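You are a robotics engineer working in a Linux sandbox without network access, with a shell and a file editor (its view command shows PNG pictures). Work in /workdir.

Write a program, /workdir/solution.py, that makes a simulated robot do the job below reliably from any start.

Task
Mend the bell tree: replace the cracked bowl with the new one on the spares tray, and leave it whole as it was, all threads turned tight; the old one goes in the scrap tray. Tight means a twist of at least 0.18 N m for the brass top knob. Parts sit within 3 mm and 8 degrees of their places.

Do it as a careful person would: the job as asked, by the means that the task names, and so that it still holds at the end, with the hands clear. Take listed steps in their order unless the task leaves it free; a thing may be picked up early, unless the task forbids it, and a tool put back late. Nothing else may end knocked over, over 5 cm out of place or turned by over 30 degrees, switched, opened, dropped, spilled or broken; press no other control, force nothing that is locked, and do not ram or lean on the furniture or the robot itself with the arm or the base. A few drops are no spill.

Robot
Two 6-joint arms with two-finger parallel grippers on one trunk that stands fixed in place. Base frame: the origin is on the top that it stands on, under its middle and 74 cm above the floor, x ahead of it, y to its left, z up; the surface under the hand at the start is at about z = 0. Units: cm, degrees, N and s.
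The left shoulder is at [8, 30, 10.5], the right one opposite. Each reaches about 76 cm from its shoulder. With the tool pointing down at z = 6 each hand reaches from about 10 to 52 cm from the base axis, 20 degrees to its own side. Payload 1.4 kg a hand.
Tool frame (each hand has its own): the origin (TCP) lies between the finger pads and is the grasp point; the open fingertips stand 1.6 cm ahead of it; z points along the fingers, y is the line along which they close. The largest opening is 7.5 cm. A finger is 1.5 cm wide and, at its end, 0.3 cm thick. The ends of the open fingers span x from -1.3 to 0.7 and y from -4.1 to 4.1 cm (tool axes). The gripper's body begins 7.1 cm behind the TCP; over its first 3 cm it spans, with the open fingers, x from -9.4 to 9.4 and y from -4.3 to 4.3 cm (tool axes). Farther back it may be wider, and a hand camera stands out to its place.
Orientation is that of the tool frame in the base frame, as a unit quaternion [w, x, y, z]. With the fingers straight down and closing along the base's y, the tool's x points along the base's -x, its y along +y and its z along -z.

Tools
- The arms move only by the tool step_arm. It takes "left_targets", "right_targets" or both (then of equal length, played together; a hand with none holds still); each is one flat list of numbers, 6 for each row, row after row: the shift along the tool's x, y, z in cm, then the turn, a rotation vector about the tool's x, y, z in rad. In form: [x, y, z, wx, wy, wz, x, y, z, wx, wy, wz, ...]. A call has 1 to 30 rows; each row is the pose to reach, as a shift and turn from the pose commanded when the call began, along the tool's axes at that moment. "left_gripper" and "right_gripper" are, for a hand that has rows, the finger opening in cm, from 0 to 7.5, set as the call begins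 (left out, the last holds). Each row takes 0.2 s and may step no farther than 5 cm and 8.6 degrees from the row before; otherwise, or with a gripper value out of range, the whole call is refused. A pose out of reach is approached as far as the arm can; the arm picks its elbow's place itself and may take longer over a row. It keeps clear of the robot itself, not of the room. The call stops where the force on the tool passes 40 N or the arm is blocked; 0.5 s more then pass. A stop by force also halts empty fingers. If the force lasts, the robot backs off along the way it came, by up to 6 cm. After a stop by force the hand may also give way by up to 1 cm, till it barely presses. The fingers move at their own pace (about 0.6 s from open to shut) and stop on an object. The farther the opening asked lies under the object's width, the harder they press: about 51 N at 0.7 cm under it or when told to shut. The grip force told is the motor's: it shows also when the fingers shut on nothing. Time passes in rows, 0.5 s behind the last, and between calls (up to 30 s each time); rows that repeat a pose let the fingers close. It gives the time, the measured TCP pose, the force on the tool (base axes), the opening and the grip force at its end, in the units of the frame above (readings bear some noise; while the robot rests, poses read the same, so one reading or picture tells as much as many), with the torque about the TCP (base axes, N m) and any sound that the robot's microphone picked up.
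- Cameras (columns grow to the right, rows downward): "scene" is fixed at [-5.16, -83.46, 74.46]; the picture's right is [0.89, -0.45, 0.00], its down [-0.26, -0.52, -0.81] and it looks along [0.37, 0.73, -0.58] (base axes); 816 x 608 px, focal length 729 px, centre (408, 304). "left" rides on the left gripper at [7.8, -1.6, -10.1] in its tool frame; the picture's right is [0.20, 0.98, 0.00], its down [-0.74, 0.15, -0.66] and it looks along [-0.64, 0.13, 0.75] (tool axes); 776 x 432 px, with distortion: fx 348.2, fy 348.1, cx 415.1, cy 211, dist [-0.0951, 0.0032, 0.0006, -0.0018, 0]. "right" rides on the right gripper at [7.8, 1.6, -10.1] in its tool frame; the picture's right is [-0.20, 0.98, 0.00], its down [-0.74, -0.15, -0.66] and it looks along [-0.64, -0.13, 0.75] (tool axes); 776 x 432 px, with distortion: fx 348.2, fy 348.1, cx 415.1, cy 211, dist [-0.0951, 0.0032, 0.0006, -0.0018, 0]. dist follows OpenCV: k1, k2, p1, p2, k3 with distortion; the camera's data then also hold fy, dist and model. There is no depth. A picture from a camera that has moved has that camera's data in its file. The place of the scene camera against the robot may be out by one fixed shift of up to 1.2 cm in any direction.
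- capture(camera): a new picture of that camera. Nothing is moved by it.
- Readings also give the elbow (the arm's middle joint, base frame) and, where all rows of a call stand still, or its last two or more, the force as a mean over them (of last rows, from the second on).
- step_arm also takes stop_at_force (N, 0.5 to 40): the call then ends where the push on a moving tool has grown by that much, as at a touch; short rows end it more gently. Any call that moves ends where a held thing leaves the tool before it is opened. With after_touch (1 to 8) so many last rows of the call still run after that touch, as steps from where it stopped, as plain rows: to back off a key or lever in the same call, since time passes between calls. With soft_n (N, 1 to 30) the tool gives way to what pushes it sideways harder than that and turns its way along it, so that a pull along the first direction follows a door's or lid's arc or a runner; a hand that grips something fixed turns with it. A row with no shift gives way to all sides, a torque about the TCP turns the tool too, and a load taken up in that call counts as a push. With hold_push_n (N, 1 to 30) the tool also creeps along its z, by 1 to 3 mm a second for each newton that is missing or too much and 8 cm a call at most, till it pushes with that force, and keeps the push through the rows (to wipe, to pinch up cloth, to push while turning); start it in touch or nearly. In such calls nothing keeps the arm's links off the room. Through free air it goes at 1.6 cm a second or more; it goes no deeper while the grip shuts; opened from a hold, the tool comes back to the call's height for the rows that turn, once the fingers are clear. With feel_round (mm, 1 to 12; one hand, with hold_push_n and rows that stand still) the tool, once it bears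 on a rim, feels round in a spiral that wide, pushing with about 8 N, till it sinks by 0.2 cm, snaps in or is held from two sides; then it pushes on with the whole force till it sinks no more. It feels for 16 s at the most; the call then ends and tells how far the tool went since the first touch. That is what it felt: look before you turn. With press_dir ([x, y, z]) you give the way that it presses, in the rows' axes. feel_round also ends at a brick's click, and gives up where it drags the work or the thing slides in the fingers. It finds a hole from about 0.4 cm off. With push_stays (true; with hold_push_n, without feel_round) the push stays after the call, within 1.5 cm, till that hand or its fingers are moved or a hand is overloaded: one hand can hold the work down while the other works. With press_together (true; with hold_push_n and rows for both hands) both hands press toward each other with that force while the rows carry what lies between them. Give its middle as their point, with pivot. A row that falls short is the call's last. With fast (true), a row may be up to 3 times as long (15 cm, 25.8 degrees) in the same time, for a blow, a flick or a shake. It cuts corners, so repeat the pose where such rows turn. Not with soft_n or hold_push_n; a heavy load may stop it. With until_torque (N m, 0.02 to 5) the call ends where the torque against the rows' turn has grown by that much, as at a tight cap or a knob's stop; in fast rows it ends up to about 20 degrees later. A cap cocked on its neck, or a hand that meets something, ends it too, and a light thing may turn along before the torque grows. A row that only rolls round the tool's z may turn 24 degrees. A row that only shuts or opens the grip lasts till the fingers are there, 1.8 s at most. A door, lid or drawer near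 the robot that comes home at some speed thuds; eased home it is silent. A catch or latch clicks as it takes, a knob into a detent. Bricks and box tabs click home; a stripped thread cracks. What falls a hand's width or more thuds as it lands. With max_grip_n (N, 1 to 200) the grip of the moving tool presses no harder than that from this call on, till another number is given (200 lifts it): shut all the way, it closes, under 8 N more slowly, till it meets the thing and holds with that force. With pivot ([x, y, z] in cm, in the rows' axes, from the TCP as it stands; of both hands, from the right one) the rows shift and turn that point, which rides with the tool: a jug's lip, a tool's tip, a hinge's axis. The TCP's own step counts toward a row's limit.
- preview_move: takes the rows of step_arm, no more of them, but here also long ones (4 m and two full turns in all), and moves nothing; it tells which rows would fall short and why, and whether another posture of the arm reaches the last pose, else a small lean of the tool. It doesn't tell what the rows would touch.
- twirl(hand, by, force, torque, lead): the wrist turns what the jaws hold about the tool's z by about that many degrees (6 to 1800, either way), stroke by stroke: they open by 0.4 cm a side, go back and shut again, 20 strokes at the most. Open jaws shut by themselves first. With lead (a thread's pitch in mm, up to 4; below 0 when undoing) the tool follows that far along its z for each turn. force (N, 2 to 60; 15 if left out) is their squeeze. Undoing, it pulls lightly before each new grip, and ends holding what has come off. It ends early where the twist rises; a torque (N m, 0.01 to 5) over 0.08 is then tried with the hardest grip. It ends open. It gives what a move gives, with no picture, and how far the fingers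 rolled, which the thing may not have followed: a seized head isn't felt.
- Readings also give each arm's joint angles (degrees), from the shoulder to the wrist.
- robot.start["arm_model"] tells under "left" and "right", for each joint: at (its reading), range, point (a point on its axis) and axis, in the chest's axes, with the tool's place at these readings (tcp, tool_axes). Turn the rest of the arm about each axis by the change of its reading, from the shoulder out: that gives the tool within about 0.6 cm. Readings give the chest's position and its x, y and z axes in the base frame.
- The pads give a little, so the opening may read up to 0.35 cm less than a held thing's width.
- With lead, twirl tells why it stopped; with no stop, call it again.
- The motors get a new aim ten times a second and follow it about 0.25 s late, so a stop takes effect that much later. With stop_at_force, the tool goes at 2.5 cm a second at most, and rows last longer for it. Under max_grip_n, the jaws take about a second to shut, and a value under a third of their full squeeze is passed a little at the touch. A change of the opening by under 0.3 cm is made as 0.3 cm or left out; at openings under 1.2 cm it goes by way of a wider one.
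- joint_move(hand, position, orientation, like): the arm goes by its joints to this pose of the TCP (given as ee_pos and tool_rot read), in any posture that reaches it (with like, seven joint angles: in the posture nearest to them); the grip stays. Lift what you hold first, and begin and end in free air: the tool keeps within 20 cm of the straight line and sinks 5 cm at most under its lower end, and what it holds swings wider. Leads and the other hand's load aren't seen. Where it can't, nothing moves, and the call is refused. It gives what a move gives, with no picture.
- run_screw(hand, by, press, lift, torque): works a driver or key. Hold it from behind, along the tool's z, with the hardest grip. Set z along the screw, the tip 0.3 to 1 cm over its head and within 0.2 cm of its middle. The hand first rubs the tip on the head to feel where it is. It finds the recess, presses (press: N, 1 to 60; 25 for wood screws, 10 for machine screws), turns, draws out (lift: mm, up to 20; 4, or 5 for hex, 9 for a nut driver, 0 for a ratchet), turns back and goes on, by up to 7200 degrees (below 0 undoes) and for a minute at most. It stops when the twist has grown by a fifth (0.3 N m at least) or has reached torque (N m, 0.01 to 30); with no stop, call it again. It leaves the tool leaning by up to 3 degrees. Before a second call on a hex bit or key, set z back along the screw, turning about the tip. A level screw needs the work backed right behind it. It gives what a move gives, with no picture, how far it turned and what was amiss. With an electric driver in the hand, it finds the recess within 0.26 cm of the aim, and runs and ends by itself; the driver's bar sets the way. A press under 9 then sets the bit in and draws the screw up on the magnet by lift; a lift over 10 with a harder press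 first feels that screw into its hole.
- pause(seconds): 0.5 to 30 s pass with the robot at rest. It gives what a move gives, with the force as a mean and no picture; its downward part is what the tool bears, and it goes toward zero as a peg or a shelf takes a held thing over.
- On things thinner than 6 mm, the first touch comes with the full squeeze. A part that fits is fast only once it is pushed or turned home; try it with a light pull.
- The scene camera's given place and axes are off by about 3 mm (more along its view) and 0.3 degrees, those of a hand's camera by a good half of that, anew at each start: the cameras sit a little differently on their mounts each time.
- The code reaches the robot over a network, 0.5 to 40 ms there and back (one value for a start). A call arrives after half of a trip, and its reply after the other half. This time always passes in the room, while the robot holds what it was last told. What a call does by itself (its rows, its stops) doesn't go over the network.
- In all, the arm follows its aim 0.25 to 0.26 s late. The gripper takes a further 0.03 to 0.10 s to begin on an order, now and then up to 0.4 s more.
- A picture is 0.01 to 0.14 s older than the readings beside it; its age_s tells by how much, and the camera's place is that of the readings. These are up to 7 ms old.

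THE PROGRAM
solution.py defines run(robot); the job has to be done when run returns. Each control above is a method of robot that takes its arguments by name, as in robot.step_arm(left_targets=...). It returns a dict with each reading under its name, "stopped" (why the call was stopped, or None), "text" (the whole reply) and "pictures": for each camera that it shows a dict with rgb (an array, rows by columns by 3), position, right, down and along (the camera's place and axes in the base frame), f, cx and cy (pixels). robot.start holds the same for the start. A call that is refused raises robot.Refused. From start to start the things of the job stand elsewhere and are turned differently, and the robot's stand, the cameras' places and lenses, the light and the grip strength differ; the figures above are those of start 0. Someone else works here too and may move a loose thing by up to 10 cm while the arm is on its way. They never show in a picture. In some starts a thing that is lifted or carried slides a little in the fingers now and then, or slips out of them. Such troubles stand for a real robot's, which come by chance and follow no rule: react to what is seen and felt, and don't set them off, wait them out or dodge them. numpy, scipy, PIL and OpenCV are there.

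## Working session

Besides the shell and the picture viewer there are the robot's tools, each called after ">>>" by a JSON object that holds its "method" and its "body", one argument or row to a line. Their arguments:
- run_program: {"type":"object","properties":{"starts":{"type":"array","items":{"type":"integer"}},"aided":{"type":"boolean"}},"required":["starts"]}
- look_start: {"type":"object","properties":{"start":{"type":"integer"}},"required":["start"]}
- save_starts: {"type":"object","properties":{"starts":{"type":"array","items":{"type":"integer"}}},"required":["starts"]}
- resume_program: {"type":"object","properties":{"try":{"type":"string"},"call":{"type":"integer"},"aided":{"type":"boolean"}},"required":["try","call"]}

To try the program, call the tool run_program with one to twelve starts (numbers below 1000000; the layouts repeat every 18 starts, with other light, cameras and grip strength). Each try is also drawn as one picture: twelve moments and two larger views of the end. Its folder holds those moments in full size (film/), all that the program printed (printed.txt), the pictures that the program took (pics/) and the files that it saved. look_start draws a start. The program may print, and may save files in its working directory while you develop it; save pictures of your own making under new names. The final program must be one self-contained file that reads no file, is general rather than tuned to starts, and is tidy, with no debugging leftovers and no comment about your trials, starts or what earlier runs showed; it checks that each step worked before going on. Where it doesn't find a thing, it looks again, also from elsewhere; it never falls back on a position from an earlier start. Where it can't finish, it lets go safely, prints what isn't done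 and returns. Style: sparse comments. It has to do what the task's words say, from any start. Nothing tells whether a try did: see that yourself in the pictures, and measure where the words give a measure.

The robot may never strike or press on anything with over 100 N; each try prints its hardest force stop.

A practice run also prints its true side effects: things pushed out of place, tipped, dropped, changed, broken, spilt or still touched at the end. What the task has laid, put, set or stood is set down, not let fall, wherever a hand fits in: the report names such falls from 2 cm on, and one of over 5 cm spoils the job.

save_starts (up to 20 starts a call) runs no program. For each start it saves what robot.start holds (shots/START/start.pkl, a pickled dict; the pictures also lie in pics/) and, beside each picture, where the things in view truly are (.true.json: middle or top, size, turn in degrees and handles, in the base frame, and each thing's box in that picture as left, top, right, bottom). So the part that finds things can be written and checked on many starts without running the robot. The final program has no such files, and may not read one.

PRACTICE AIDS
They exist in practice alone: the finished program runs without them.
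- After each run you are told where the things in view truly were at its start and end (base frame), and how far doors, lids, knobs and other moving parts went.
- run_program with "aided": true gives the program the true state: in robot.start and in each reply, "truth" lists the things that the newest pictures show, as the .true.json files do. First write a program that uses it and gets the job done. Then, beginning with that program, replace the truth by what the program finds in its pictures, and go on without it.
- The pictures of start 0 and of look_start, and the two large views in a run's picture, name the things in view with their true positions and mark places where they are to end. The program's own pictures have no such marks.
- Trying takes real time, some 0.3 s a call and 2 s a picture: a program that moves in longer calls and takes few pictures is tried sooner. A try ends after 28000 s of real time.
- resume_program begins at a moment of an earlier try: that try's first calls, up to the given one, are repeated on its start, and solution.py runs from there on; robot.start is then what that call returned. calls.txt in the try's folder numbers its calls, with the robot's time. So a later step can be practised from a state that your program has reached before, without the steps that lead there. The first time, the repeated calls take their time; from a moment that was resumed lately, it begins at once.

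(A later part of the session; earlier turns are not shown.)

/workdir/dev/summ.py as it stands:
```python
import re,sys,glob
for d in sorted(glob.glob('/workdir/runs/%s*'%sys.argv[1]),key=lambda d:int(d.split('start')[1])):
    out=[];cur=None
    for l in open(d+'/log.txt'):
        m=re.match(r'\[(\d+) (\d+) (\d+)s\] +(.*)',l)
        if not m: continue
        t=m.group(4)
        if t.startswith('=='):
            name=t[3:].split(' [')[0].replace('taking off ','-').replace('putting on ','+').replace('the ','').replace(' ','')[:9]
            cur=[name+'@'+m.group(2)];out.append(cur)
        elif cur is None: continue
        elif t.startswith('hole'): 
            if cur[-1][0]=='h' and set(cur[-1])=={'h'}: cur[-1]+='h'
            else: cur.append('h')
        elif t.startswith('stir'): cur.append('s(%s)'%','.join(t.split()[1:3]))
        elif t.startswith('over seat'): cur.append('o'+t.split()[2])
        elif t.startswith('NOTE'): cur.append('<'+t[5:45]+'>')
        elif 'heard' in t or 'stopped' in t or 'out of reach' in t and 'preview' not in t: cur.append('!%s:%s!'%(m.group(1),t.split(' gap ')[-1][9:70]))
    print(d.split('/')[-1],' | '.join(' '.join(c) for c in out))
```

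>>> {"method": "run_program", "body": {
  "starts": [78,75,11,100,101,102,103,104,105,106,107,108],
  "aided": false
}}

```text
start 78: the program ran to its end; ended at 766 s after 622 calls; force stops 0; side effects: none; picture: runs/025_start78/film.png
truly, at the start (base frame, cm): bell tree stand middle [27.2, 8.0, 10.1], turned -68.0 degrees; bowl middle [27.2, 8.0, 4.6], turned -68.0 degrees; bowl middle [27.2, 8.0, 7.1], turned -68.0 degrees; bowl middle [27.2, 8.0, 9.6], turned -68.0 degrees; bowl middle [23.9, 23.9, 1.5], turned 61.0 degrees; bowl middle [27.2, 8.0, 14.6], turned -68.0 degrees; bowl middle [27.2, 8.0, 17.0], turned -68.0 degrees; red collar middle [27.2, 8.0, 18.4], turned -68.0 degrees; brass top knob middle [27.2, 8.0, 20.2], turned -68.0 degrees; cracked bowl middle [27.2, 8.0, 12.1], turned -68.0 degrees; scrap tray top [27.7, -17.2, 0.4], turned -84.0 degrees; bell tree leaflet middle [56.3, -33.7, 13.3], turned -76.0 degrees; spares tray middle [25.5, 24.4, 0.6], turned -97.0 degrees; scrap tray middle [27.7, -17.2, 1.3], turned -84.0 degrees; blue t-shirt middle [48.7, 3.1, 3.2], its own corners (two of the hem, then the upper outer ends) [[56.6, 3.5, 0.1], [49.4, 2.7, 0.1], [43.8, 12.9, 0.1], [54.2, -4.6, 0.1]], the middle of its top edge [40.3, 5.3, 0.5], 20% lying open
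truly, at the end (base frame, cm): bell tree stand middle [27.2, 8.0, 10.1], turned -69.0 degrees; bowl middle [27.2, 8.0, 4.6], turned -70.0 degrees; bowl middle [27.2, 8.0, 7.1], turned -72.0 degrees; bowl middle [27.2, 8.0, 9.6], turned -73.0 degrees; bowl middle [27.2, 8.1, 12.0], turned 73.0 degrees; bowl middle [27.2, 8.0, 14.5], turned -73.0 degrees; bowl middle [27.1, 8.0, 17.0], turned -77.0 degrees; red collar middle [27.2, 8.0, 18.4], turned -80.0 degrees; brass top knob middle [27.2, 8.0, 20.1], turned -44.0 degrees; cracked bowl middle [27.5, -17.4, 1.3], turned -126.0 degrees; scrap tray top [27.7, -17.3, 0.4], turned -84.0 degrees; spares tray middle [25.5, 24.4, 0.6], turned -97.0 degrees; scrap tray middle [27.7, -17.3, 1.3], turned -84.0 degrees; bell tree leaflet middle [56.3, -33.7, 13.3], turned -76.0 degrees; blue t-shirt middle [48.7, 3.1, 3.2], its own corners (two of the hem, then the upper outer ends) [[56.6, 3.5, 0.1], [49.4, 2.7, 0.1], [43.8, 12.9, 0.1], [54.2, -4.6, 0.1]], the middle of its top edge [40.3, 5.3, 0.5], 20% lying open
The bell tree is mended.

start 75: the program ran to its end; ended at 757 s after 617 calls; force stops 0; side effects: none; picture: runs/025_start75/film.png
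truly, at the start (base frame, cm): bell tree stand middle [18.4, 5.0, 10.1], turned -87.0 degrees; bowl middle [18.4, 5.0, 4.6], turned -87.0 degrees; bowl middle [18.4, 5.0, 7.1], turned -87.0 degrees; bowl middle [18.4, 5.0, 9.6], turned -87.0 degrees; bowl middle [27.4, 31.0, 1.5], turned -139.0 degrees; bowl middle [18.4, 5.0, 14.6], turned -87.0 degrees; bowl middle [18.4, 5.0, 17.0], turned -87.0 degrees; red collar middle [18.4, 5.0, 18.4], turned -87.0 degrees; brass top knob middle [18.4, 5.0, 20.2], turned -87.0 degrees; cracked bowl middle [18.4, 5.0, 12.1], turned -87.0 degrees; scrap tray top [22.4, -11.9, 0.4], turned -98.0 degrees; bell tree leaflet middle [51.3, -25.6, 13.3], turned -94.0 degrees; spares tray middle [24.3, 30.5, 0.6], turned -86.0 degrees; blue t-shirt middle [43.7, 8.1, 3.2], its own corners (two of the hem, then the upper outer ends) [[51.6, 8.5, 0.1], [44.4, 7.7, 0.1], [38.8, 17.9, 0.1], [49.2, 0.4, 0.1]], the middle of its top edge [35.3, 10.3, 0.5], 20% lying open; scrap tray middle [22.4, -11.9, 1.3], turned -98.0 degrees; light switch rocker middle [68.4, -40.0, 45.3], turned to 7.0 degrees (shut -7.0, open 7.0)
truly, at the end (base frame, cm): bell tree stand middle [18.5, 5.1, 10.1], turned -88.0 degrees; bowl middle [18.5, 5.1, 4.6], turned -90.0 degrees; bowl middle [18.5, 5.1, 7.1], turned -91.0 degrees; bowl middle [18.5, 5.1, 9.6], turned -92.0 degrees; bowl middle [18.5, 5.1, 12.0], turned 112.0 degrees; bowl middle [18.5, 5.1, 14.5], turned -95.0 degrees; bowl middle [18.4, 5.1, 17.0], turned -97.0 degrees; red collar middle [18.5, 5.1, 18.4], turned -99.0 degrees; brass top knob middle [18.5, 5.1, 20.1], turned -32.0 degrees; cracked bowl middle [22.0, -13.2, 1.3], turned -141.0 degrees; scrap tray top [22.4, -11.9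, 0.4], turned -98.0 degrees; spares tray middle [24.4, 30.4, 0.6], turned -87.0 degrees; bell tree leaflet middle [51.3, -25.6, 13.3], turned -94.0 degrees; scrap tray middle [22.4, -11.9, 1.3], turned -98.0 degrees; blue t-shirt middle [43.7, 8.1, 3.2], its own corners (two of the hem, then the upper outer ends) [[51.6, 8.5, 0.1], [44.4, 7.7, 0.1], [38.8, 17.9, 0.1], [49.2, 0.4, 0.1]], the middle of its top edge [35.3, 10.3, 0.5], 20% lying open
truly, parts that move: light switch rocker turns from -7 (shut) to 7 (open) degrees: 7 at the start, 7 to 7 on the way, 7 at the end
The bell tree is mended.

start 11: the program ran to its end; ended at 793 s after 633 calls; force stops 0; side effects: none; picture: runs/025_start11/film.png
truly, at the start (base frame, cm): bell tree stand middle [21.1, 7.3, 10.1], turned -108.0 degrees; bowl middle [21.1, 7.3, 4.6], turned -108.0 degrees; bowl middle [21.1, 7.3, 7.1], turned -108.0 degrees; bowl middle [21.1, 7.3, 9.6], turned -108.0 degrees; bowl middle [34.4, 28.8, 1.5], turned 148.0 degrees; bowl middle [21.1, 7.3, 14.6], turned -108.0 degrees; bowl middle [21.1, 7.3, 17.0], turned -108.0 degrees; red collar middle [21.1, 7.3, 18.4], turned -108.0 degrees; brass top knob middle [21.1, 7.3, 20.2], turned -108.0 degrees; cracked bowl middle [21.1, 7.3, 12.1], turned -108.0 degrees; scrap tray top [28.7, -13.5, 0.4], turned -102.0 degrees; spares tray middle [31.8, 30.4, 0.6], turned -86.0 degrees; bell tree leaflet middle [56.6, -25.1, 13.3], turned -97.0 degrees; scrap tray middle [28.7, -13.5, 1.3], turned -102.0 degrees; blue t-shirt middle [48.7, 8.1, 3.2], its own corners (two of the hem, then the upper outer ends) [[56.6, 8.5, 0.1], [49.4, 7.7, 0.1], [43.8, 17.9, 0.1], [54.2, 0.4, 0.1]], the middle of its top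 edge [40.3, 10.3, 0.5], 20% lying open
truly, at the end (base frame, cm): bell tree stand middle [21.1, 7.4, 10.1], turned -109.0 degrees; bowl middle [21.1, 7.4, 4.6], turned -110.0 degrees; bowl middle [21.1, 7.4, 7.1], turned -111.0 degrees; bowl middle [21.1, 7.4, 9.6], turned -113.0 degrees; bowl middle [21.2, 7.4, 12.0], turned 125.0 degrees; bowl middle [21.1, 7.4, 14.5], turned -121.0 degrees; bowl middle [21.0, 7.4, 17.0], turned -114.0 degrees; red collar middle [21.1, 7.3, 18.4], turned -116.0 degrees; brass top knob middle [21.1, 7.4, 20.1], turned -178.0 degrees; cracked bowl middle [28.7, -13.8, 1.3], turned -136.0 degrees; scrap tray top [28.9, -13.7, 0.4], turned -102.0 degrees; spares tray middle [31.8, 30.3, 0.6], turned -86.0 degrees; scrap tray middle [28.9, -13.7, 1.3], turned -102.0 degrees; bell tree leaflet middle [56.6, -25.1, 13.3], turned -97.0 degrees; blue t-shirt middle [48.7, 8.1, 3.2], its own corners (two of the hem, then the upper outer ends) [[56.6, 8.5, 0.1], [49.4, 7.7, 0.1], [43.8, 17.9, 0.1], [54.2, 0.4, 0.1]], the middle of its top edge [40.3, 10.3, 0.5], 20% lying open
The bell tree is mended.

start 100: the program ran to its end; ended at 735 s after 593 calls; force stops 0; side effects: none; picture: runs/025_start100/film.png
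truly, at the start (base frame, cm): bell tree stand middle [22.7, 8.7, 10.1], turned -141.0 degrees; bowl middle [22.7, 8.7, 4.6], turned -141.0 degrees; bowl middle [22.7, 8.7, 7.1], turned -141.0 degrees; bowl middle [22.7, 8.7, 9.6], turned -141.0 degrees; bowl middle [29.7, 32.5, 1.5], turned -146.0 degrees; bowl middle [22.7, 8.7, 14.6], turned -141.0 degrees; bowl middle [22.7, 8.7, 17.0], turned -141.0 degrees; red collar middle [22.7, 8.7, 18.4], turned -141.0 degrees; brass top knob middle [22.7, 8.7, 20.2], turned -141.0 degrees; cracked bowl middle [22.7, 8.7, 12.1], turned -141.0 degrees; scrap tray top [26.9, -13.0, 0.4], turned -71.0 degrees; spares tray middle [26.5, 30.3, 0.6], turned -107.0 degrees; bell tree leaflet middle [58.0, -24.3, 13.3], turned -92.0 degrees; scrap tray middle [26.9, -13.0, 1.3], turned -71.0 degrees; blue t-shirt middle [48.7, 8.1, 3.2], its own corners (two of the hem, then the upper outer ends) [[56.6, 8.5, 0.1], [49.4, 7.7, 0.1], [43.8, 17.9, 0.1], [54.2, 0.4, 0.1]], the middle of its top edge [40.3, 10.3, 0.5], 20% lying open
truly, at the end (base frame, cm): bell tree stand middle [22.7, 8.7, 10.1], turned -142.0 degrees; bowl middle [22.7, 8.7, 4.6], turned -143.0 degrees; bowl middle [22.7, 8.7, 7.1], turned -144.0 degrees; bowl middle [22.7, 8.7, 9.6], turned -146.0 degrees; bowl middle [22.8, 8.7, 12.0], turned 125.0 degrees; bowl middle [22.7, 8.7, 14.5], turned -149.0 degrees; bowl middle [22.7, 8.7, 17.0], turned -150.0 degrees; red collar middle [22.7, 8.7, 18.4], turned -152.0 degrees; brass top knob middle [22.7, 8.7, 20.1], turned 146.0 degrees; cracked bowl middle [27.1, -13.3, 1.3], turned 176.0 degrees; scrap tray top [27.0, -13.3, 0.4], turned -71.0 degrees; spares tray middle [26.5, 30.3, 0.6], turned -107.0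 degrees; scrap tray middle [27.0, -13.3, 1.3], turned -71.0 degrees; bell tree leaflet middle [58.0, -24.3, 13.3], turned -92.0 degrees; blue t-shirt middle [48.7, 8.1, 3.2], its own corners (two of the hem, then the upper outer ends) [[56.6, 8.5, 0.1], [49.4, 7.7, 0.1], [43.8, 17.9, 0.1], [54.2, 0.4, 0.1]], the middle of its top edge [40.3, 10.3, 0.5], 20% lying open
The bell tree is mended.

start 101: the program ran to its end; ended at 774 s after 609 calls; force stops 0; side effects: none; picture: runs/025_start101/film.png
truly, at the start (base frame, cm): bell tree stand middle [21.1, 7.3, 10.1], turned -108.0 degrees; bowl middle [21.1, 7.3, 4.6], turned -108.0 degrees; bowl middle [21.1, 7.3, 7.1], turned -108.0 degrees; bowl middle [21.1, 7.3, 9.6], turned -108.0 degrees; bowl middle [34.4, 28.8, 1.5], turned 148.0 degrees; bowl middle [21.1, 7.3, 14.6], turned -108.0 degrees; bowl middle [21.1, 7.3, 17.0], turned -108.0 degrees; red collar middle [21.1, 7.3, 18.4], turned -108.0 degrees; brass top knob middle [21.1, 7.3, 20.2], turned -108.0 degrees; cracked bowl middle [21.1, 7.3, 12.1], turned -108.0 degrees; scrap tray top [28.7, -13.5, 0.4], turned -102.0 degrees; spares tray middle [31.8, 30.4, 0.6], turned -86.0 degrees; bell tree leaflet middle [56.6, -25.1, 13.3], turned -97.0 degrees; scrap tray middle [28.7, -13.5, 1.3], turned -102.0 degrees; blue t-shirt middle [48.7, 8.1, 3.2], its own corners (two of the hem, then the upper outer ends) [[56.6, 8.5, 0.1], [49.4, 7.7, 0.1], [43.8, 17.9, 0.1], [54.2, 0.4, 0.1]], the middle of its top edge [40.3, 10.3, 0.5], 20% lying open
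truly, at the end (base frame, cm): bell tree stand middle [21.1, 7.3, 10.1], turned -108.0 degrees; bowl middle [21.1, 7.3, 4.6], turned -110.0 degrees; bowl middle [21.1, 7.3, 7.1], turned -111.0 degrees; bowl middle [21.1, 7.3, 9.6], turned -113.0 degrees; bowl middle [21.2, 7.4, 12.0], turned 126.0 degrees; bowl middle [21.1, 7.3, 14.5], turned -115.0 degrees; bowl middle [21.0, 7.3, 17.0], turned -118.0 degrees; red collar middle [21.1, 7.3, 18.4], turned -134.0 degrees; brass top knob middle [21.1, 7.3, 20.1], turned -167.0 degrees; cracked bowl middle [28.6, -13.7, 1.3], turned -139.0 degrees; scrap tray top [28.7, -13.5, 0.4], turned -102.0 degrees; spares tray middle [31.8, 30.4, 0.6], turned -86.0 degrees; scrap tray middle [28.7, -13.5, 1.3], turned -102.0 degrees; bell tree leaflet middle [56.6, -25.1, 13.3], turned -97.0 degrees; blue t-shirt middle [48.7, 8.1, 3.2], its own corners (two of the hem, then the upper outer ends) [[56.6, 8.5, 0.1], [49.4, 7.7, 0.1], [43.8, 17.9, 0.1], [54.2, 0.4, 0.1]], the middle of its top edge [40.3, 10.3, 0.5], 20% lying open
The bell tree is mended.

start 102: the program ran to its end; ended at 771 s after 610 calls; force stops 0; side effects: none; picture: runs/025_start102/film.png
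truly, at the start (base frame, cm): bell tree stand middle [20.3, 8.4, 10.1], turned -69.0 degrees; bowl middle [20.3, 8.4, 4.6], turned -69.0 degrees; bowl middle [20.3, 8.4, 7.1], turned -69.0 degrees; bowl middle [20.3, 8.4, 9.6], turned -69.0 degrees; bowl middle [29.3, 36.0, 1.5], turned 11.0 degrees; bowl middle [20.3, 8.4, 14.6], turned -69.0 degrees; bowl middle [20.3, 8.4, 17.0], turned -69.0 degrees; red collar middle [20.3, 8.4, 18.4], turned -69.0 degrees; brass top knob middle [20.3, 8.4, 20.2], turned -69.0 degrees; cracked bowl middle [20.3, 8.4, 12.1], turned -69.0 degrees; scrap tray top [29.4, -8.8, 0.4], turned -91.0 degrees; bell tree leaflet middle [57.1, -25.3, 13.3], turned -84.0 degrees; spares tray middle [28.0, 37.0, 0.6], turned -90.0 degrees; blue t-shirt middle [48.7, 13.1, 3.2], its own corners (two of the hem, then the upper outer ends) [[56.6, 13.5, 0.1], [49.4, 12.7, 0.1], [43.8, 22.9, 0.1], [54.2, 5.4, 0.1]], the middle of its top edge [40.3, 15.3, 0.5], 20% lying open; scrap tray middle [29.4, -8.8, 1.3], turned -91.0 degrees
truly, at the end (base frame, cm): bell tree stand middle [20.3, 8.4, 10.1], turned -70.0 degrees; bowl middle [20.3, 8.4, 4.6], turned -71.0 degrees; bowl middle [20.3, 8.4, 7.1], turned -72.0 degrees; bowl middle [20.3, 8.4, 9.6], turned -74.0 degrees; bowl middle [20.4, 8.4, 12.0], turned -30.0 degrees; bowl middle [20.4, 8.4, 14.5], turned -73.0 degrees; bowl middle [20.4, 8.3, 17.0], turned -75.0 degrees; red collar middle [20.3, 8.4, 18.4], turned -79.0 degrees; brass top knob middle [20.3, 8.4, 20.1], turned -18.0 degrees; cracked bowl middle [29.2, -9.0, 1.3], turned -97.0 degrees; scrap tray top [29.4, -8.8, 0.4], turned -91.0 degrees; spares tray middle [28.0, 37.0, 0.6], turned -90.0 degrees; bell tree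 leaflet middle [57.1, -25.3, 13.3], turned -84.0 degrees; scrap tray middle [29.4, -8.8, 1.3], turned -91.0 degrees; blue t-shirt middle [48.7, 13.1, 3.2], its own corners (two of the hem, then the upper outer ends) [[56.6, 13.5, 0.1], [49.4, 12.7, 0.1], [43.8, 22.9, 0.1], [54.2, 5.4, 0.1]], the middle of its top edge [40.3, 15.3, 0.5], 20% lying open
The bell tree is mended.

start 103: the program ran to its end; ended at 775 s after 628 calls; force stops 0; side effects: none; picture: runs/025_start103/film.png
truly, at the start (base frame, cm): bell tree stand middle [19.7, -0.1, 10.1], turned -33.0 degrees; bowl middle [19.7, -0.1, 4.6], turned -33.0 degrees; bowl middle [19.7, -0.1, 7.1], turned -33.0 degrees; bowl middle [19.7, -0.1, 9.6], turned -33.0 degrees; bowl middle [30.5, 18.5, 1.5], turned 94.0 degrees; bowl middle [19.7, -0.1, 14.6], turned -33.0 degrees; bowl middle [19.7, -0.1, 17.0], turned -33.0 degrees; red collar middle [19.7, -0.1, 18.4], turned -33.0 degrees; brass top knob middle [19.7, -0.1, 20.2], turned -32.0 degrees; cracked bowl middle [19.7, -0.1, 12.1], turned -33.0 degrees; scrap tray top [27.8, -21.8, 0.4], turned -88.0 degrees; spares tray middle [30.5, 18.5, 0.6], turned -86.0 degrees; bell tree leaflet middle [56.1, -38.4, 13.3], turned -89.0 degrees; scrap tray middle [27.8, -21.8, 1.3], turned -88.0 degrees; blue t-shirt middle [48.7, -1.9, 3.2], its own corners (two of the hem, then the upper outer ends) [[56.6, -1.5, 0.1], [49.4, -2.3, 0.1], [43.8, 7.9, 0.1], [54.2, -9.6, 0.1]], the middle of its top edge [40.3, 0.3, 0.5], 20% lying open
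truly, at the end (base frame, cm): bell tree stand middle [19.8, 0.1, 10.1], turned -34.0 degrees; bowl middle [19.7, 0.1, 4.6], turned -36.0 degrees; bowl middle [19.7, 0.1, 7.1], turned -37.0 degrees; bowl middle [19.8, 0.1, 9.5], turned -39.0 degrees; bowl middle [19.8, 0.0, 12.0], turned 75.0 degrees; bowl middle [19.8, 0.0, 14.5], turned -43.0 degrees; bowl middle [19.7, 0.0, 17.0], turned -39.0 degrees; red collar middle [19.7, 0.0, 18.4], turned -47.0 degrees; brass top knob middle [19.8, 0.1, 20.1], turned -4.0 degrees; cracked bowl middle [27.8, -22.4, 1.3], turned -47.0 degrees; scrap tray top [27.8, -21.8, 0.4], turned -88.0 degrees; scrap tray middle [27.8, -21.8, 1.3], turned -88.0 degrees; spares tray middle [30.5, 18.5, 0.6], turned -86.0 degrees; bell tree leaflet middle [56.1, -38.4, 13.3], turned -89.0 degrees; blue t-shirt middle [48.7, -1.9, 3.2], its own corners (two of the hem, then the upper outer ends) [[56.6, -1.5, 0.1], [49.4, -2.3, 0.1], [43.8, 7.9, 0.1], [54.2, -9.6, 0.1]], the middle of its top edge [40.3, 0.3, 0.5], 20% lying open
The bell tree is mended.

start 104: the program ran to its end; ended at 771 s after 616 calls; force stops 0; side effects: none; picture: runs/025_start104/film.png
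truly, at the start (base frame, cm): bell tree stand middle [23.6, 13.6, 10.1], turned -26.0 degrees; bowl middle [23.6, 13.6, 4.6], turned -26.0 degrees; bowl middle [23.6, 13.6, 7.1], turned -26.0 degrees; bowl middle [23.6, 13.6, 9.6], turned -26.0 degrees; bowl middle [19.6, 38.0, 1.5], turned -176.0 degrees; bowl middle [23.6, 13.6, 14.6], turned -26.0 degrees; bowl middle [23.6, 13.6, 17.0], turned -26.0 degrees; red collar middle [23.6, 13.6, 18.4], turned -26.0 degrees; brass top knob middle [23.6, 13.6, 20.2], turned -26.0 degrees; cracked bowl middle [23.6, 13.6, 12.1], turned -26.0 degrees; scrap tray top [22.3, -8.3, 0.4], turned -84.0 degrees; bell tree leaflet middle [55.7, -21.1, 13.3], turned -91.0 degrees; blue t-shirt middle [43.7, 13.1, 3.2], its own corners (two of the hem, then the upper outer ends) [[51.6, 13.5, 0.1], [44.4, 12.7, 0.1], [38.8, 22.9, 0.1], [49.2, 5.4, 0.1]], the middle of its top edge [35.3, 15.3, 0.5], 20% lying open; spares tray middle [22.4, 36.5, 0.6], turned -96.0 degrees; scrap tray middle [22.3, -8.3, 1.3], turned -84.0 degrees
truly, at the end (base frame, cm): bell tree stand middle [23.6, 13.6, 10.1], turned -26.0 degrees; bowl middle [23.6, 13.6, 4.6], turned -27.0 degrees; bowl middle [23.6, 13.6, 7.1], turned -29.0 degrees; bowl middle [23.6, 13.6, 9.6], turned -30.0 degrees; bowl middle [23.6, 13.7, 12.0], turned 164.0 degrees; bowl middle [23.6, 13.6, 14.5], turned -35.0 degrees; bowl middle [23.7, 13.6, 17.0], turned -37.0 degrees; red collar middle [23.6, 13.7, 18.4], turned -37.0 degrees; brass top knob middle [23.6, 13.6, 20.1], turned -102.0 degrees; cracked bowl middle [22.2, -8.1, 1.3], turned -49.0 degrees; scrap tray top [22.3, -8.3, 0.4], turned -84.0 degrees; spares tray middle [22.4, 36.6, 0.6], turned -96.0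 degrees; bell tree leaflet middle [55.7, -21.1, 13.3], turned -91.0 degrees; blue t-shirt middle [43.7, 13.1, 3.2], its own corners (two of the hem, then the upper outer ends) [[51.6, 13.5, 0.1], [44.4, 12.7, 0.1], [38.8, 22.9, 0.1], [49.2, 5.4, 0.1]], the middle of its top edge [35.3, 15.3, 0.5], 20% lying open; scrap tray middle [22.3, -8.3, 1.3], turned -84.0 degrees
truly, parts that move: light switch rocker turns from -7 (shut) to 7 (open) degrees: 7 at the start, 7 to 7 on the way, 7 at the end
The bell tree is mended.

start 105: the program ran to its end; ended at 752 s after 612 calls; force stops 0; side effects: none; picture: runs/025_start105/film.png
truly, at the start (base frame, cm): bell tree stand middle [24.8, 6.9, 10.1], turned -75.0 degrees; bowl middle [24.8, 6.9, 4.6], turned -75.0 degrees; bowl middle [24.8, 6.9, 7.1], turned -75.0 degrees; bowl middle [24.8, 6.9, 9.6], turned -75.0 degrees; bowl middle [34.4, 29.3, 1.5], turned 168.0 degrees; bowl middle [24.8, 6.9, 14.6], turned -75.0 degrees; bowl middle [24.8, 6.9, 17.0], turned -75.0 degrees; red collar middle [24.8, 6.9, 18.4], turned -75.0 degrees; brass top knob middle [24.8, 6.9, 20.2], turned -75.0 degrees; cracked bowl middle [24.8, 6.9, 12.1], turned -75.0 degrees; scrap tray top [27.3, -13.7, 0.4], turned -92.0 degrees; spares tray middle [31.7, 30.7, 0.6], turned -126.0 degrees; bell tree leaflet middle [55.2, -25.6, 13.3], turned -94.0 degrees; scrap tray middle [27.3, -13.7, 1.3], turned -92.0 degrees; blue t-shirt middle [48.7, 8.1, 3.2], its own corners (two of the hem, then the upper outer ends) [[56.6, 8.5, 0.1], [49.4, 7.7, 0.1], [43.8, 17.9, 0.1], [54.2, 0.4, 0.1]], the middle of its top edge [40.3, 10.3, 0.5], 20% lying open
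truly, at the end (base frame, cm): bell tree stand middle [24.8, 6.9, 10.1], turned -75.0 degrees; bowl middle [24.8, 6.9, 4.6], turned -77.0 degrees; bowl middle [24.8, 6.9, 7.1], turned -78.0 degrees; bowl middle [24.8, 6.9, 9.6], turned -80.0 degrees; bowl middle [24.9, 6.9, 12.0], turned 130.0 degrees; bowl middle [24.8, 6.9, 14.5], turned -84.0 degrees; bowl middle [24.9, 7.0, 17.0], turned -86.0 degrees; red collar middle [24.8, 7.0, 18.4], turned -86.0 degrees; brass top knob middle [24.8, 6.9, 20.1], turned -109.0 degrees; cracked bowl middle [27.2, -13.9, 1.3], turned -115.0 degrees; scrap tray top [27.3, -13.7, 0.4], turned -92.0 degrees; spares tray middle [31.7, 30.7, 0.6], turned -126.0 degrees; bell tree leaflet middle [55.2, -25.6, 13.3], turned -94.0 degrees; scrap tray middle [27.3, -13.7, 1.3], turned -92.0 degrees; blue t-shirt middle [48.7, 8.1, 3.2], its own corners (two of the hem, then the upper outer ends) [[56.6, 8.5, 0.1], [49.4, 7.7, 0.1], [43.8, 17.9, 0.1], [54.2, 0.4, 0.1]], the middle of its top edge [40.3, 10.3, 0.5], 20% lying open
The bell tree is mended.

start 106: the program ran to its end; ended at 777 s after 640 calls; force stops 0; side effects: none; picture: runs/025_start106/film.png
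truly, at the start (base frame, cm): bell tree stand middle [23.0, -5.5, 10.1], turned -89.0 degrees; bowl middle [23.0, -5.5, 4.6], turned -89.0 degrees; bowl middle [23.0, -5.5, 7.1], turned -89.0 degrees; bowl middle [23.0, -5.5, 9.6], turned -89.0 degrees; bowl middle [19.1, 19.5, 1.5], turned 148.0 degrees; bowl middle [23.0, -5.5, 14.6], turned -89.0 degrees; bowl middle [23.0, -5.5, 17.0], turned -89.0 degrees; red collar middle [23.0, -5.5, 18.4], turned -89.0 degrees; brass top knob middle [23.0, -5.5, 20.2], turned -89.0 degrees; cracked bowl middle [23.0, -5.5, 12.1], turned -89.0 degrees; scrap tray top [24.6, -22.3, 0.4], turned -76.0 degrees; bell tree leaflet middle [53.6, -41.0, 13.3], turned -89.0 degrees; scrap tray middle [24.6, -22.3, 1.3], turned -76.0 degrees; spares tray middle [21.7, 21.4, 0.6], turned -101.0 degrees; blue t-shirt middle [43.7, -1.9, 3.2], its own corners (two of the hem, then the upper outer ends) [[51.6, -1.5, 0.1], [44.4, -2.3, 0.1], [38.8, 7.9, 0.1], [49.2, -9.6, 0.1]], the middle of its top edge [35.3, 0.3, 0.5], 20% lying open
truly, at the end (base frame, cm): bell tree stand middle [23.0, -5.5, 10.1], turned -89.0 degrees; bowl middle [23.0, -5.5, 4.6], turned -91.0 degrees; bowl middle [23.0, -5.5, 7.1], turned -92.0 degrees; bowl middle [22.9, -5.5, 9.6], turned -94.0 degrees; bowl middle [23.0, -5.4, 12.0], turned -178.0 degrees; bowl middle [23.0, -5.5, 14.5], turned -97.0 degrees; bowl middle [22.9, -5.6, 17.0], turned -98.0 degrees; red collar middle [23.0, -5.6, 18.4], turned -103.0 degrees; brass top knob middle [23.0, -5.5, 20.1], turned -149.0 degrees; cracked bowl middle [24.7, -22.4, 1.3], turned -167.0 degrees; scrap tray top [24.7, -22.3, 0.4], turned -76.0 degrees; scrap tray middle [24.7, -22.3, 1.3], turned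 -76.0 degrees; spares tray middle [21.8, 21.4, 0.6], turned -101.0 degrees; bell tree leaflet middle [53.6, -41.0, 13.3], turned -89.0 degrees; blue t-shirt middle [43.7, -1.9, 3.2], its own corners (two of the hem, then the upper outer ends) [[51.6, -1.5, 0.1], [44.4, -2.3, 0.1], [38.8, 7.9, 0.1], [49.2, -9.6, 0.1]], the middle of its top edge [35.3, 0.3, 0.5], 20% lying open
The bell tree is mended.

start 107: the program ran to its end; ended at 713 s after 602 calls; force stops 0; side effects: none; picture: runs/025_start107/film.png
truly, at the start (base frame, cm): bell tree stand middle [24.5, 6.9, 10.1], turned -115.0 degrees; bowl middle [24.5, 6.9, 4.6], turned -115.0 degrees; bowl middle [24.5, 6.9, 7.1], turned -115.0 degrees; bowl middle [24.5, 6.9, 9.6], turned -115.0 degrees; bowl middle [25.3, 28.6, 1.5], turned 74.0 degrees; bowl middle [24.5, 6.9, 14.6], turned -115.0 degrees; bowl middle [24.5, 6.9, 17.0], turned -115.0 degrees; red collar middle [24.5, 6.9, 18.4], turned -115.0 degrees; brass top knob middle [24.5, 6.9, 20.2], turned -115.0 degrees; cracked bowl middle [24.5, 6.9, 12.1], turned -115.0 degrees; scrap tray top [29.4, -11.8, 0.4], turned -98.0 degrees; bell tree leaflet middle [55.2, -27.7, 13.3], turned -93.0 degrees; spares tray middle [25.3, 28.6, 0.6], turned -106.0 degrees; scrap tray middle [29.4, -11.8, 1.3], turned -98.0 degrees; blue t-shirt middle [48.7, 8.1, 3.2], its own corners (two of the hem, then the upper outer ends) [[56.6, 8.5, 0.1], [49.4, 7.7, 0.1], [43.8, 17.9, 0.1], [54.2, 0.4, 0.1]], the middle of its top edge [40.3, 10.3, 0.5], 20% lying open
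truly, at the end (base frame, cm): bell tree stand middle [24.5, 6.9, 10.1], turned -115.0 degrees; bowl middle [24.5, 6.9, 4.6], turned -116.0 degrees; bowl middle [24.5, 6.9, 7.1], turned -118.0 degrees; bowl middle [24.5, 6.9, 9.6], turned -119.0 degrees; bowl middle [24.6, 6.9, 12.0], turned 68.0 degrees; bowl middle [24.6, 6.9, 14.5], turned -105.0 degrees; bowl middle [24.5, 6.8, 17.0], turned -122.0 degrees; red collar middle [24.5, 6.8, 18.4], turned -123.0 degrees; brass top knob middle [24.5, 6.9, 20.1], turned -74.0 degrees; cracked bowl middle [29.7, -12.4, 1.3], turned -140.0 degrees; scrap tray top [29.7, -12.1, 0.4], turned -98.0 degrees; spares tray middle [25.3, 28.6, 0.6], turned -106.0 degrees; bell tree leaflet middle [55.2, -27.7, 13.3], turned -93.0 degrees; scrap tray middle [29.7, -12.1, 1.3], turned -98.0 degrees; blue t-shirt middle [48.7, 8.1, 3.2], its own corners (two of the hem, then the upper outer ends) [[56.6, 8.5, 0.1], [49.4, 7.7, 0.1], [43.8, 17.9, 0.1], [54.2, 0.4, 0.1]], the middle of its top edge [40.3, 10.3, 0.5], 20% lying open
The bell tree is mended.

start 108: the program ran to its end; ended at 721 s after 588 calls; force stops 0; side effects: none; picture: runs/025_start108/film.png
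truly, at the start (base frame, cm): bell tree stand middle [20.7, 9.8, 10.1], turned -85.0 degrees; bowl middle [20.7, 9.8, 4.6], turned -85.0 degrees; bowl middle [20.7, 9.8, 7.1], turned -85.0 degrees; bowl middle [20.7, 9.8, 9.6], turned -85.0 degrees; bowl middle [26.0, 25.8, 1.5], turned 83.0 degrees; bowl middle [20.7, 9.8, 14.6], turned -85.0 degrees; bowl middle [20.7, 9.8, 17.0], turned -85.0 degrees; red collar middle [20.7, 9.8, 18.4], turned -85.0 degrees; brass top knob middle [20.7, 9.8, 20.2], turned -85.0 degrees; cracked bowl middle [20.7, 9.8, 12.1], turned -85.0 degrees; scrap tray top [28.4, -18.6, 0.4], turned -103.0 degrees; bell tree leaflet middle [57.3, -33.7, 13.3], turned -81.0 degrees; spares tray middle [26.0, 25.8, 0.6], turned -97.0 degrees; scrap tray middle [28.4, -18.6, 1.3], turned -103.0 degrees; blue t-shirt middle [48.7, 3.1, 3.2], its own corners (two of the hem, then the upper outer ends) [[56.6, 3.5, 0.1], [49.4, 2.7, 0.1], [43.8, 12.9, 0.1], [54.2, -4.6, 0.1]], the middle of its top edge [40.3, 5.3, 0.5], 20% lying open
truly, at the end (base frame, cm): bell tree stand middle [20.8, 9.8, 10.1], turned -85.0 degrees; bowl middle [20.8, 9.8, 4.6], turned -87.0 degrees; bowl middle [20.8, 9.8, 7.1], turned -88.0 degrees; bowl middle [20.8, 9.8, 9.6], turned -90.0 degrees; bowl middle [20.7, 9.8, 12.0], turned 92.0 degrees; bowl middle [20.8, 9.8, 14.5], turned -94.0 degrees; bowl middle [20.8, 9.8, 17.0], turned -105.0 degrees; red collar middle [20.7, 9.8, 18.4], turned -98.0 degrees; brass top knob middle [20.8, 9.8, 20.1], turned -34.0 degrees; cracked bowl middle [28.0, -18.7, 1.3], turned -142.0 degrees; scrap tray top [28.4, -18.6, 0.4], turned -103.0 degrees; spares tray middle [26.0, 25.8, 0.6], turned -97.0 degrees; scrap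 tray middle [28.4, -18.6, 1.3], turned -103.0 degrees; bell tree leaflet middle [57.3, -33.7, 13.3], turned -81.0 degrees; blue t-shirt middle [48.7, 3.1, 3.2], its own corners (two of the hem, then the upper outer ends) [[56.6, 3.5, 0.1], [49.4, 2.7, 0.1], [43.8, 12.9, 0.1], [54.2, -4.6, 0.1]], the middle of its top edge [40.3, 5.3, 0.5], 20% lying open
The bell tree is mended.
```

```bash
cd /workdir/dev; python3 summ.py 025 | sed 's/@[0-9]*//g' | cut -c1-620; grep -c . /workdir/solution.py
```

```text
025_start11 lookingjo | -knob | -collar <clings> | -bowl6 | -spacer6 | -bowl5 | -spacer5 | scrapping | +newbowl hh o0.07 | +spacer5 hh s(0.25,1.07) s(0.5,1.04) o6.11 hh o0.14 | +bowl5 <lead left [52.8 30.6  0. ]> hh o0.02 | +spacer6 hh o0.21 | +bowl6 hh o0.08 | +collar hh o0.1 | +knob hh o0.13 !584: stopped in row 5 (left hand): the torque grew by the amount ! <twist 0.22 0.46> <twist 0.32 1.25> | end
025_start75 lookingjo | -knob | -collar | -bowl6 | -spacer6 | -bowl5 | -spacer5 | scrapping | +newbowl hh o-0.06 | +spacer5 hh s(0.25,0.61) o0.28 | +bowl5 <lead left [35.24 35.65  0.  ]> <lies [-0.    0.01  1.  ] []> hh o-0.08 | +spacer6 hh o0.21 | +bowl6 hh o-0.03 | +collar hh o0.18 | +knob hh s(0.25,0.79) s(0.5,0.75) o0.64 hh s(0.25,0.6) s(0.5,0.61) o0.02 !576: stopped in row 9 (left hand): the torque grew by the amount ! <twist 0.31 0.83> <twist 0.3 1.27> | end
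025_start78 lookingjo | -knob | -collar | -bowl6 | -spacer6 | -bowl5 | -spacer5 | scrapping | +newbowl hh o-0.12 | +spacer5 hh o0.23 | +bowl5 hh o0.04 | +spacer6 hh o0.25 | +bowl6 hh o0.01 | +collar <lead left [31.76 47.75  0.  ]> <lies [0.02 0.01 1.  ] []> hh o0.03 | +knob hh s(0.25,0.42) o0.13 !554: stopped in row 7 (left hand): the torque grew by the amount ! <twist 0.17 0.02> <twist 0.25 0.89> <twist 0.38 1.35> | end
025_start100 lookingjo | -knob | -collar | -bowl6 | -spacer6 | -bowl5 | -spacer5 | scrapping | +newbowl hh o-0.04 | +spacer5 hh s(0.25,0.8) s(0.5,0.81) o0.07 | +bowl5 hh o0.0 | +spacer6 hh o0.1 | +bowl6 hh o0.02 | +collar hh o0.21 | +knob hh o0.02 !549: stopped in row 6 (left hand): the torque grew by the amount ! <twist 0.23 0.49> <twist 0.32 1.2> | end
025_start101 lookingjo | -knob | -collar | -bowl6 | -spacer6 | -bowl5 | -spacer5 | scrapping | +newbowl hh o0.14 | +spacer5 hh s(0.25,0.78) s(0.25,0.88) s(0.5,0.88) o6.16 hh o0.11 | +bowl5 hh o0.05 | +spacer6 hh o0.16 | +bowl6 hh o0.13 | +collar <lead left [37.32 53.93  0.  ]> hh o0.1 | +knob hh o0.14 !563: stopped in row 8 (left hand): the torque grew by the amount ! <twist 0.23 0.52> <twist 0.33 1.22> | end
025_start102 lookingjo | -knob | -collar | -bowl6 | -spacer6 | -bowl5 | -spacer5 | scrapping | +newbowl hh o0.02 | +spacer5 hh s(0.25,0.69) s(0.25,0.87) s(0.5,0.87) o6.07 hh o0.26 | +bowl5 hhh o0.02 | +spacer6 hh s(0.25,0.67) o0.27 | +bowl6 hh o0.04 | +collar hh o0.23 | +knob hh o0.12 !565: stopped in row 8 (left hand): the torque grew by the amount ! <twist 0.27 0.59> <twist 0.37 1.34> | end
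025_start103 lookingjo | -knob | -collar | -bowl6 | -spacer6 | -bowl5 | -spacer5 | scrapping | +newbowl hh o-0.05 | +spacer5 hh o0.01 | +bowl5 hh o-0.02 | +spacer6 hh o0.09 | +bowl6 !401:stopped in row 7 (left hand): the held thing left the tool; t! <lost ['  File "solution.py", line 698, i> <fell bowl 6> <lead left [34.9  31.91  0.  ]> <lies [0.02 0.   1.  ] []> hh o-0.05 | +collar hh s(0.25,0.72) s(0.5,0.72) o2.28 hh o0.09 | +knob hh o0.09 !585: stopped in row 7 (left hand): the torque grew by the amount ! <twist 0.22 0.3> <twist 0.36 1.35> | end
025_start104 lookingjo | -knob | -collar <clings> | -bowl6 | -spacer6 | -bowl5 | -spacer5 | scrapping | +newbowl hh o-0.06 | +spacer5 hh s(0.25,0.92) s(0.5,0.91) o6.16 hh o0.17 | +bowl5 hh o-0.08 | +spacer6 hh o0.27 | +bowl6 hhh o-0.04 | +collar hh o0.29 | +knob hh o0.08 !566: stopped in row 6 (left hand): the torque grew by the amount ! <twist 0.25 0.26> <twist 0.32 1.3> | end
025_start105 lookingjo | -knob | -collar | -bowl6 | -spacer6 | -bowl5 | -spacer5 | scrapping | +newbowl hh o0.07 | +spacer5 hh o0.12 | +bowl5 hh o0.07 | +spacer6 hh s(0.25,0.88) s(0.5,0.88) o0.2 | +bowl6 hh o0.07 | +collar hh o0.19 | +knob hhh o0.11 !563: stopped in row 5 (left hand): the torque grew by the amount ! <twist 0.2 0.04> <twist 0.23 1.22> | end
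025_start106 lookingjo | -knob | -collar <clings> <clings> <clings> <clings> <clings> | -bowl6 | -spacer6 | -bowl5 | -spacer5 | scrapping | +newbowl hh o-0.01 | +spacer5 hh o0.05 | +bowl5 hhh o0.07 | +spacer6 hh o0.3 | +bowl6 hhh o0.1 | +collar hh o0.02 | +knob hh o0.08 !592: stopped in row 5 (left hand): the torque grew by the amount ! <twist 0.17 0.3> <twist 0.37 1.28> | end
025_start107 lookingjo | -knob | -collar | -bowl6 | -spacer6 | -bowl5 | -spacer5 | scrapping | +newbowl hh o-0.0 | +spacer5 hh s(0.25,0.63) o0.25 | +bowl5 <lead left [38.55 26.6   0.  ]> hh o-0.03 | +spacer6 hh o0.29 | +bowl6 hh o0.05 | +collar hh o0.03 | +knob hh o0.07 !555: stopped in row 8 (left hand): the torque grew by the amount ! <twist 0.28 0.28> <twist 0.31 1.24> | end
025_start108 lookingjo | -knob | -collar | -bowl6 | -spacer6 | -bowl5 | -spacer5 | scrapping | +newbowl hh o-0.04 | +spacer5 hh o0.01 | +bowl5 hh o-0.0 | +spacer6 hh o0.22 | +bowl6 hhh o0.01 | +collar hh o0.15 | +knob hh o0.02 !539: stopped in row 7 (left hand): the torque grew by the amount ! <twist 0.25 0.38> <twist 0.3 1.29> | end
1356
```

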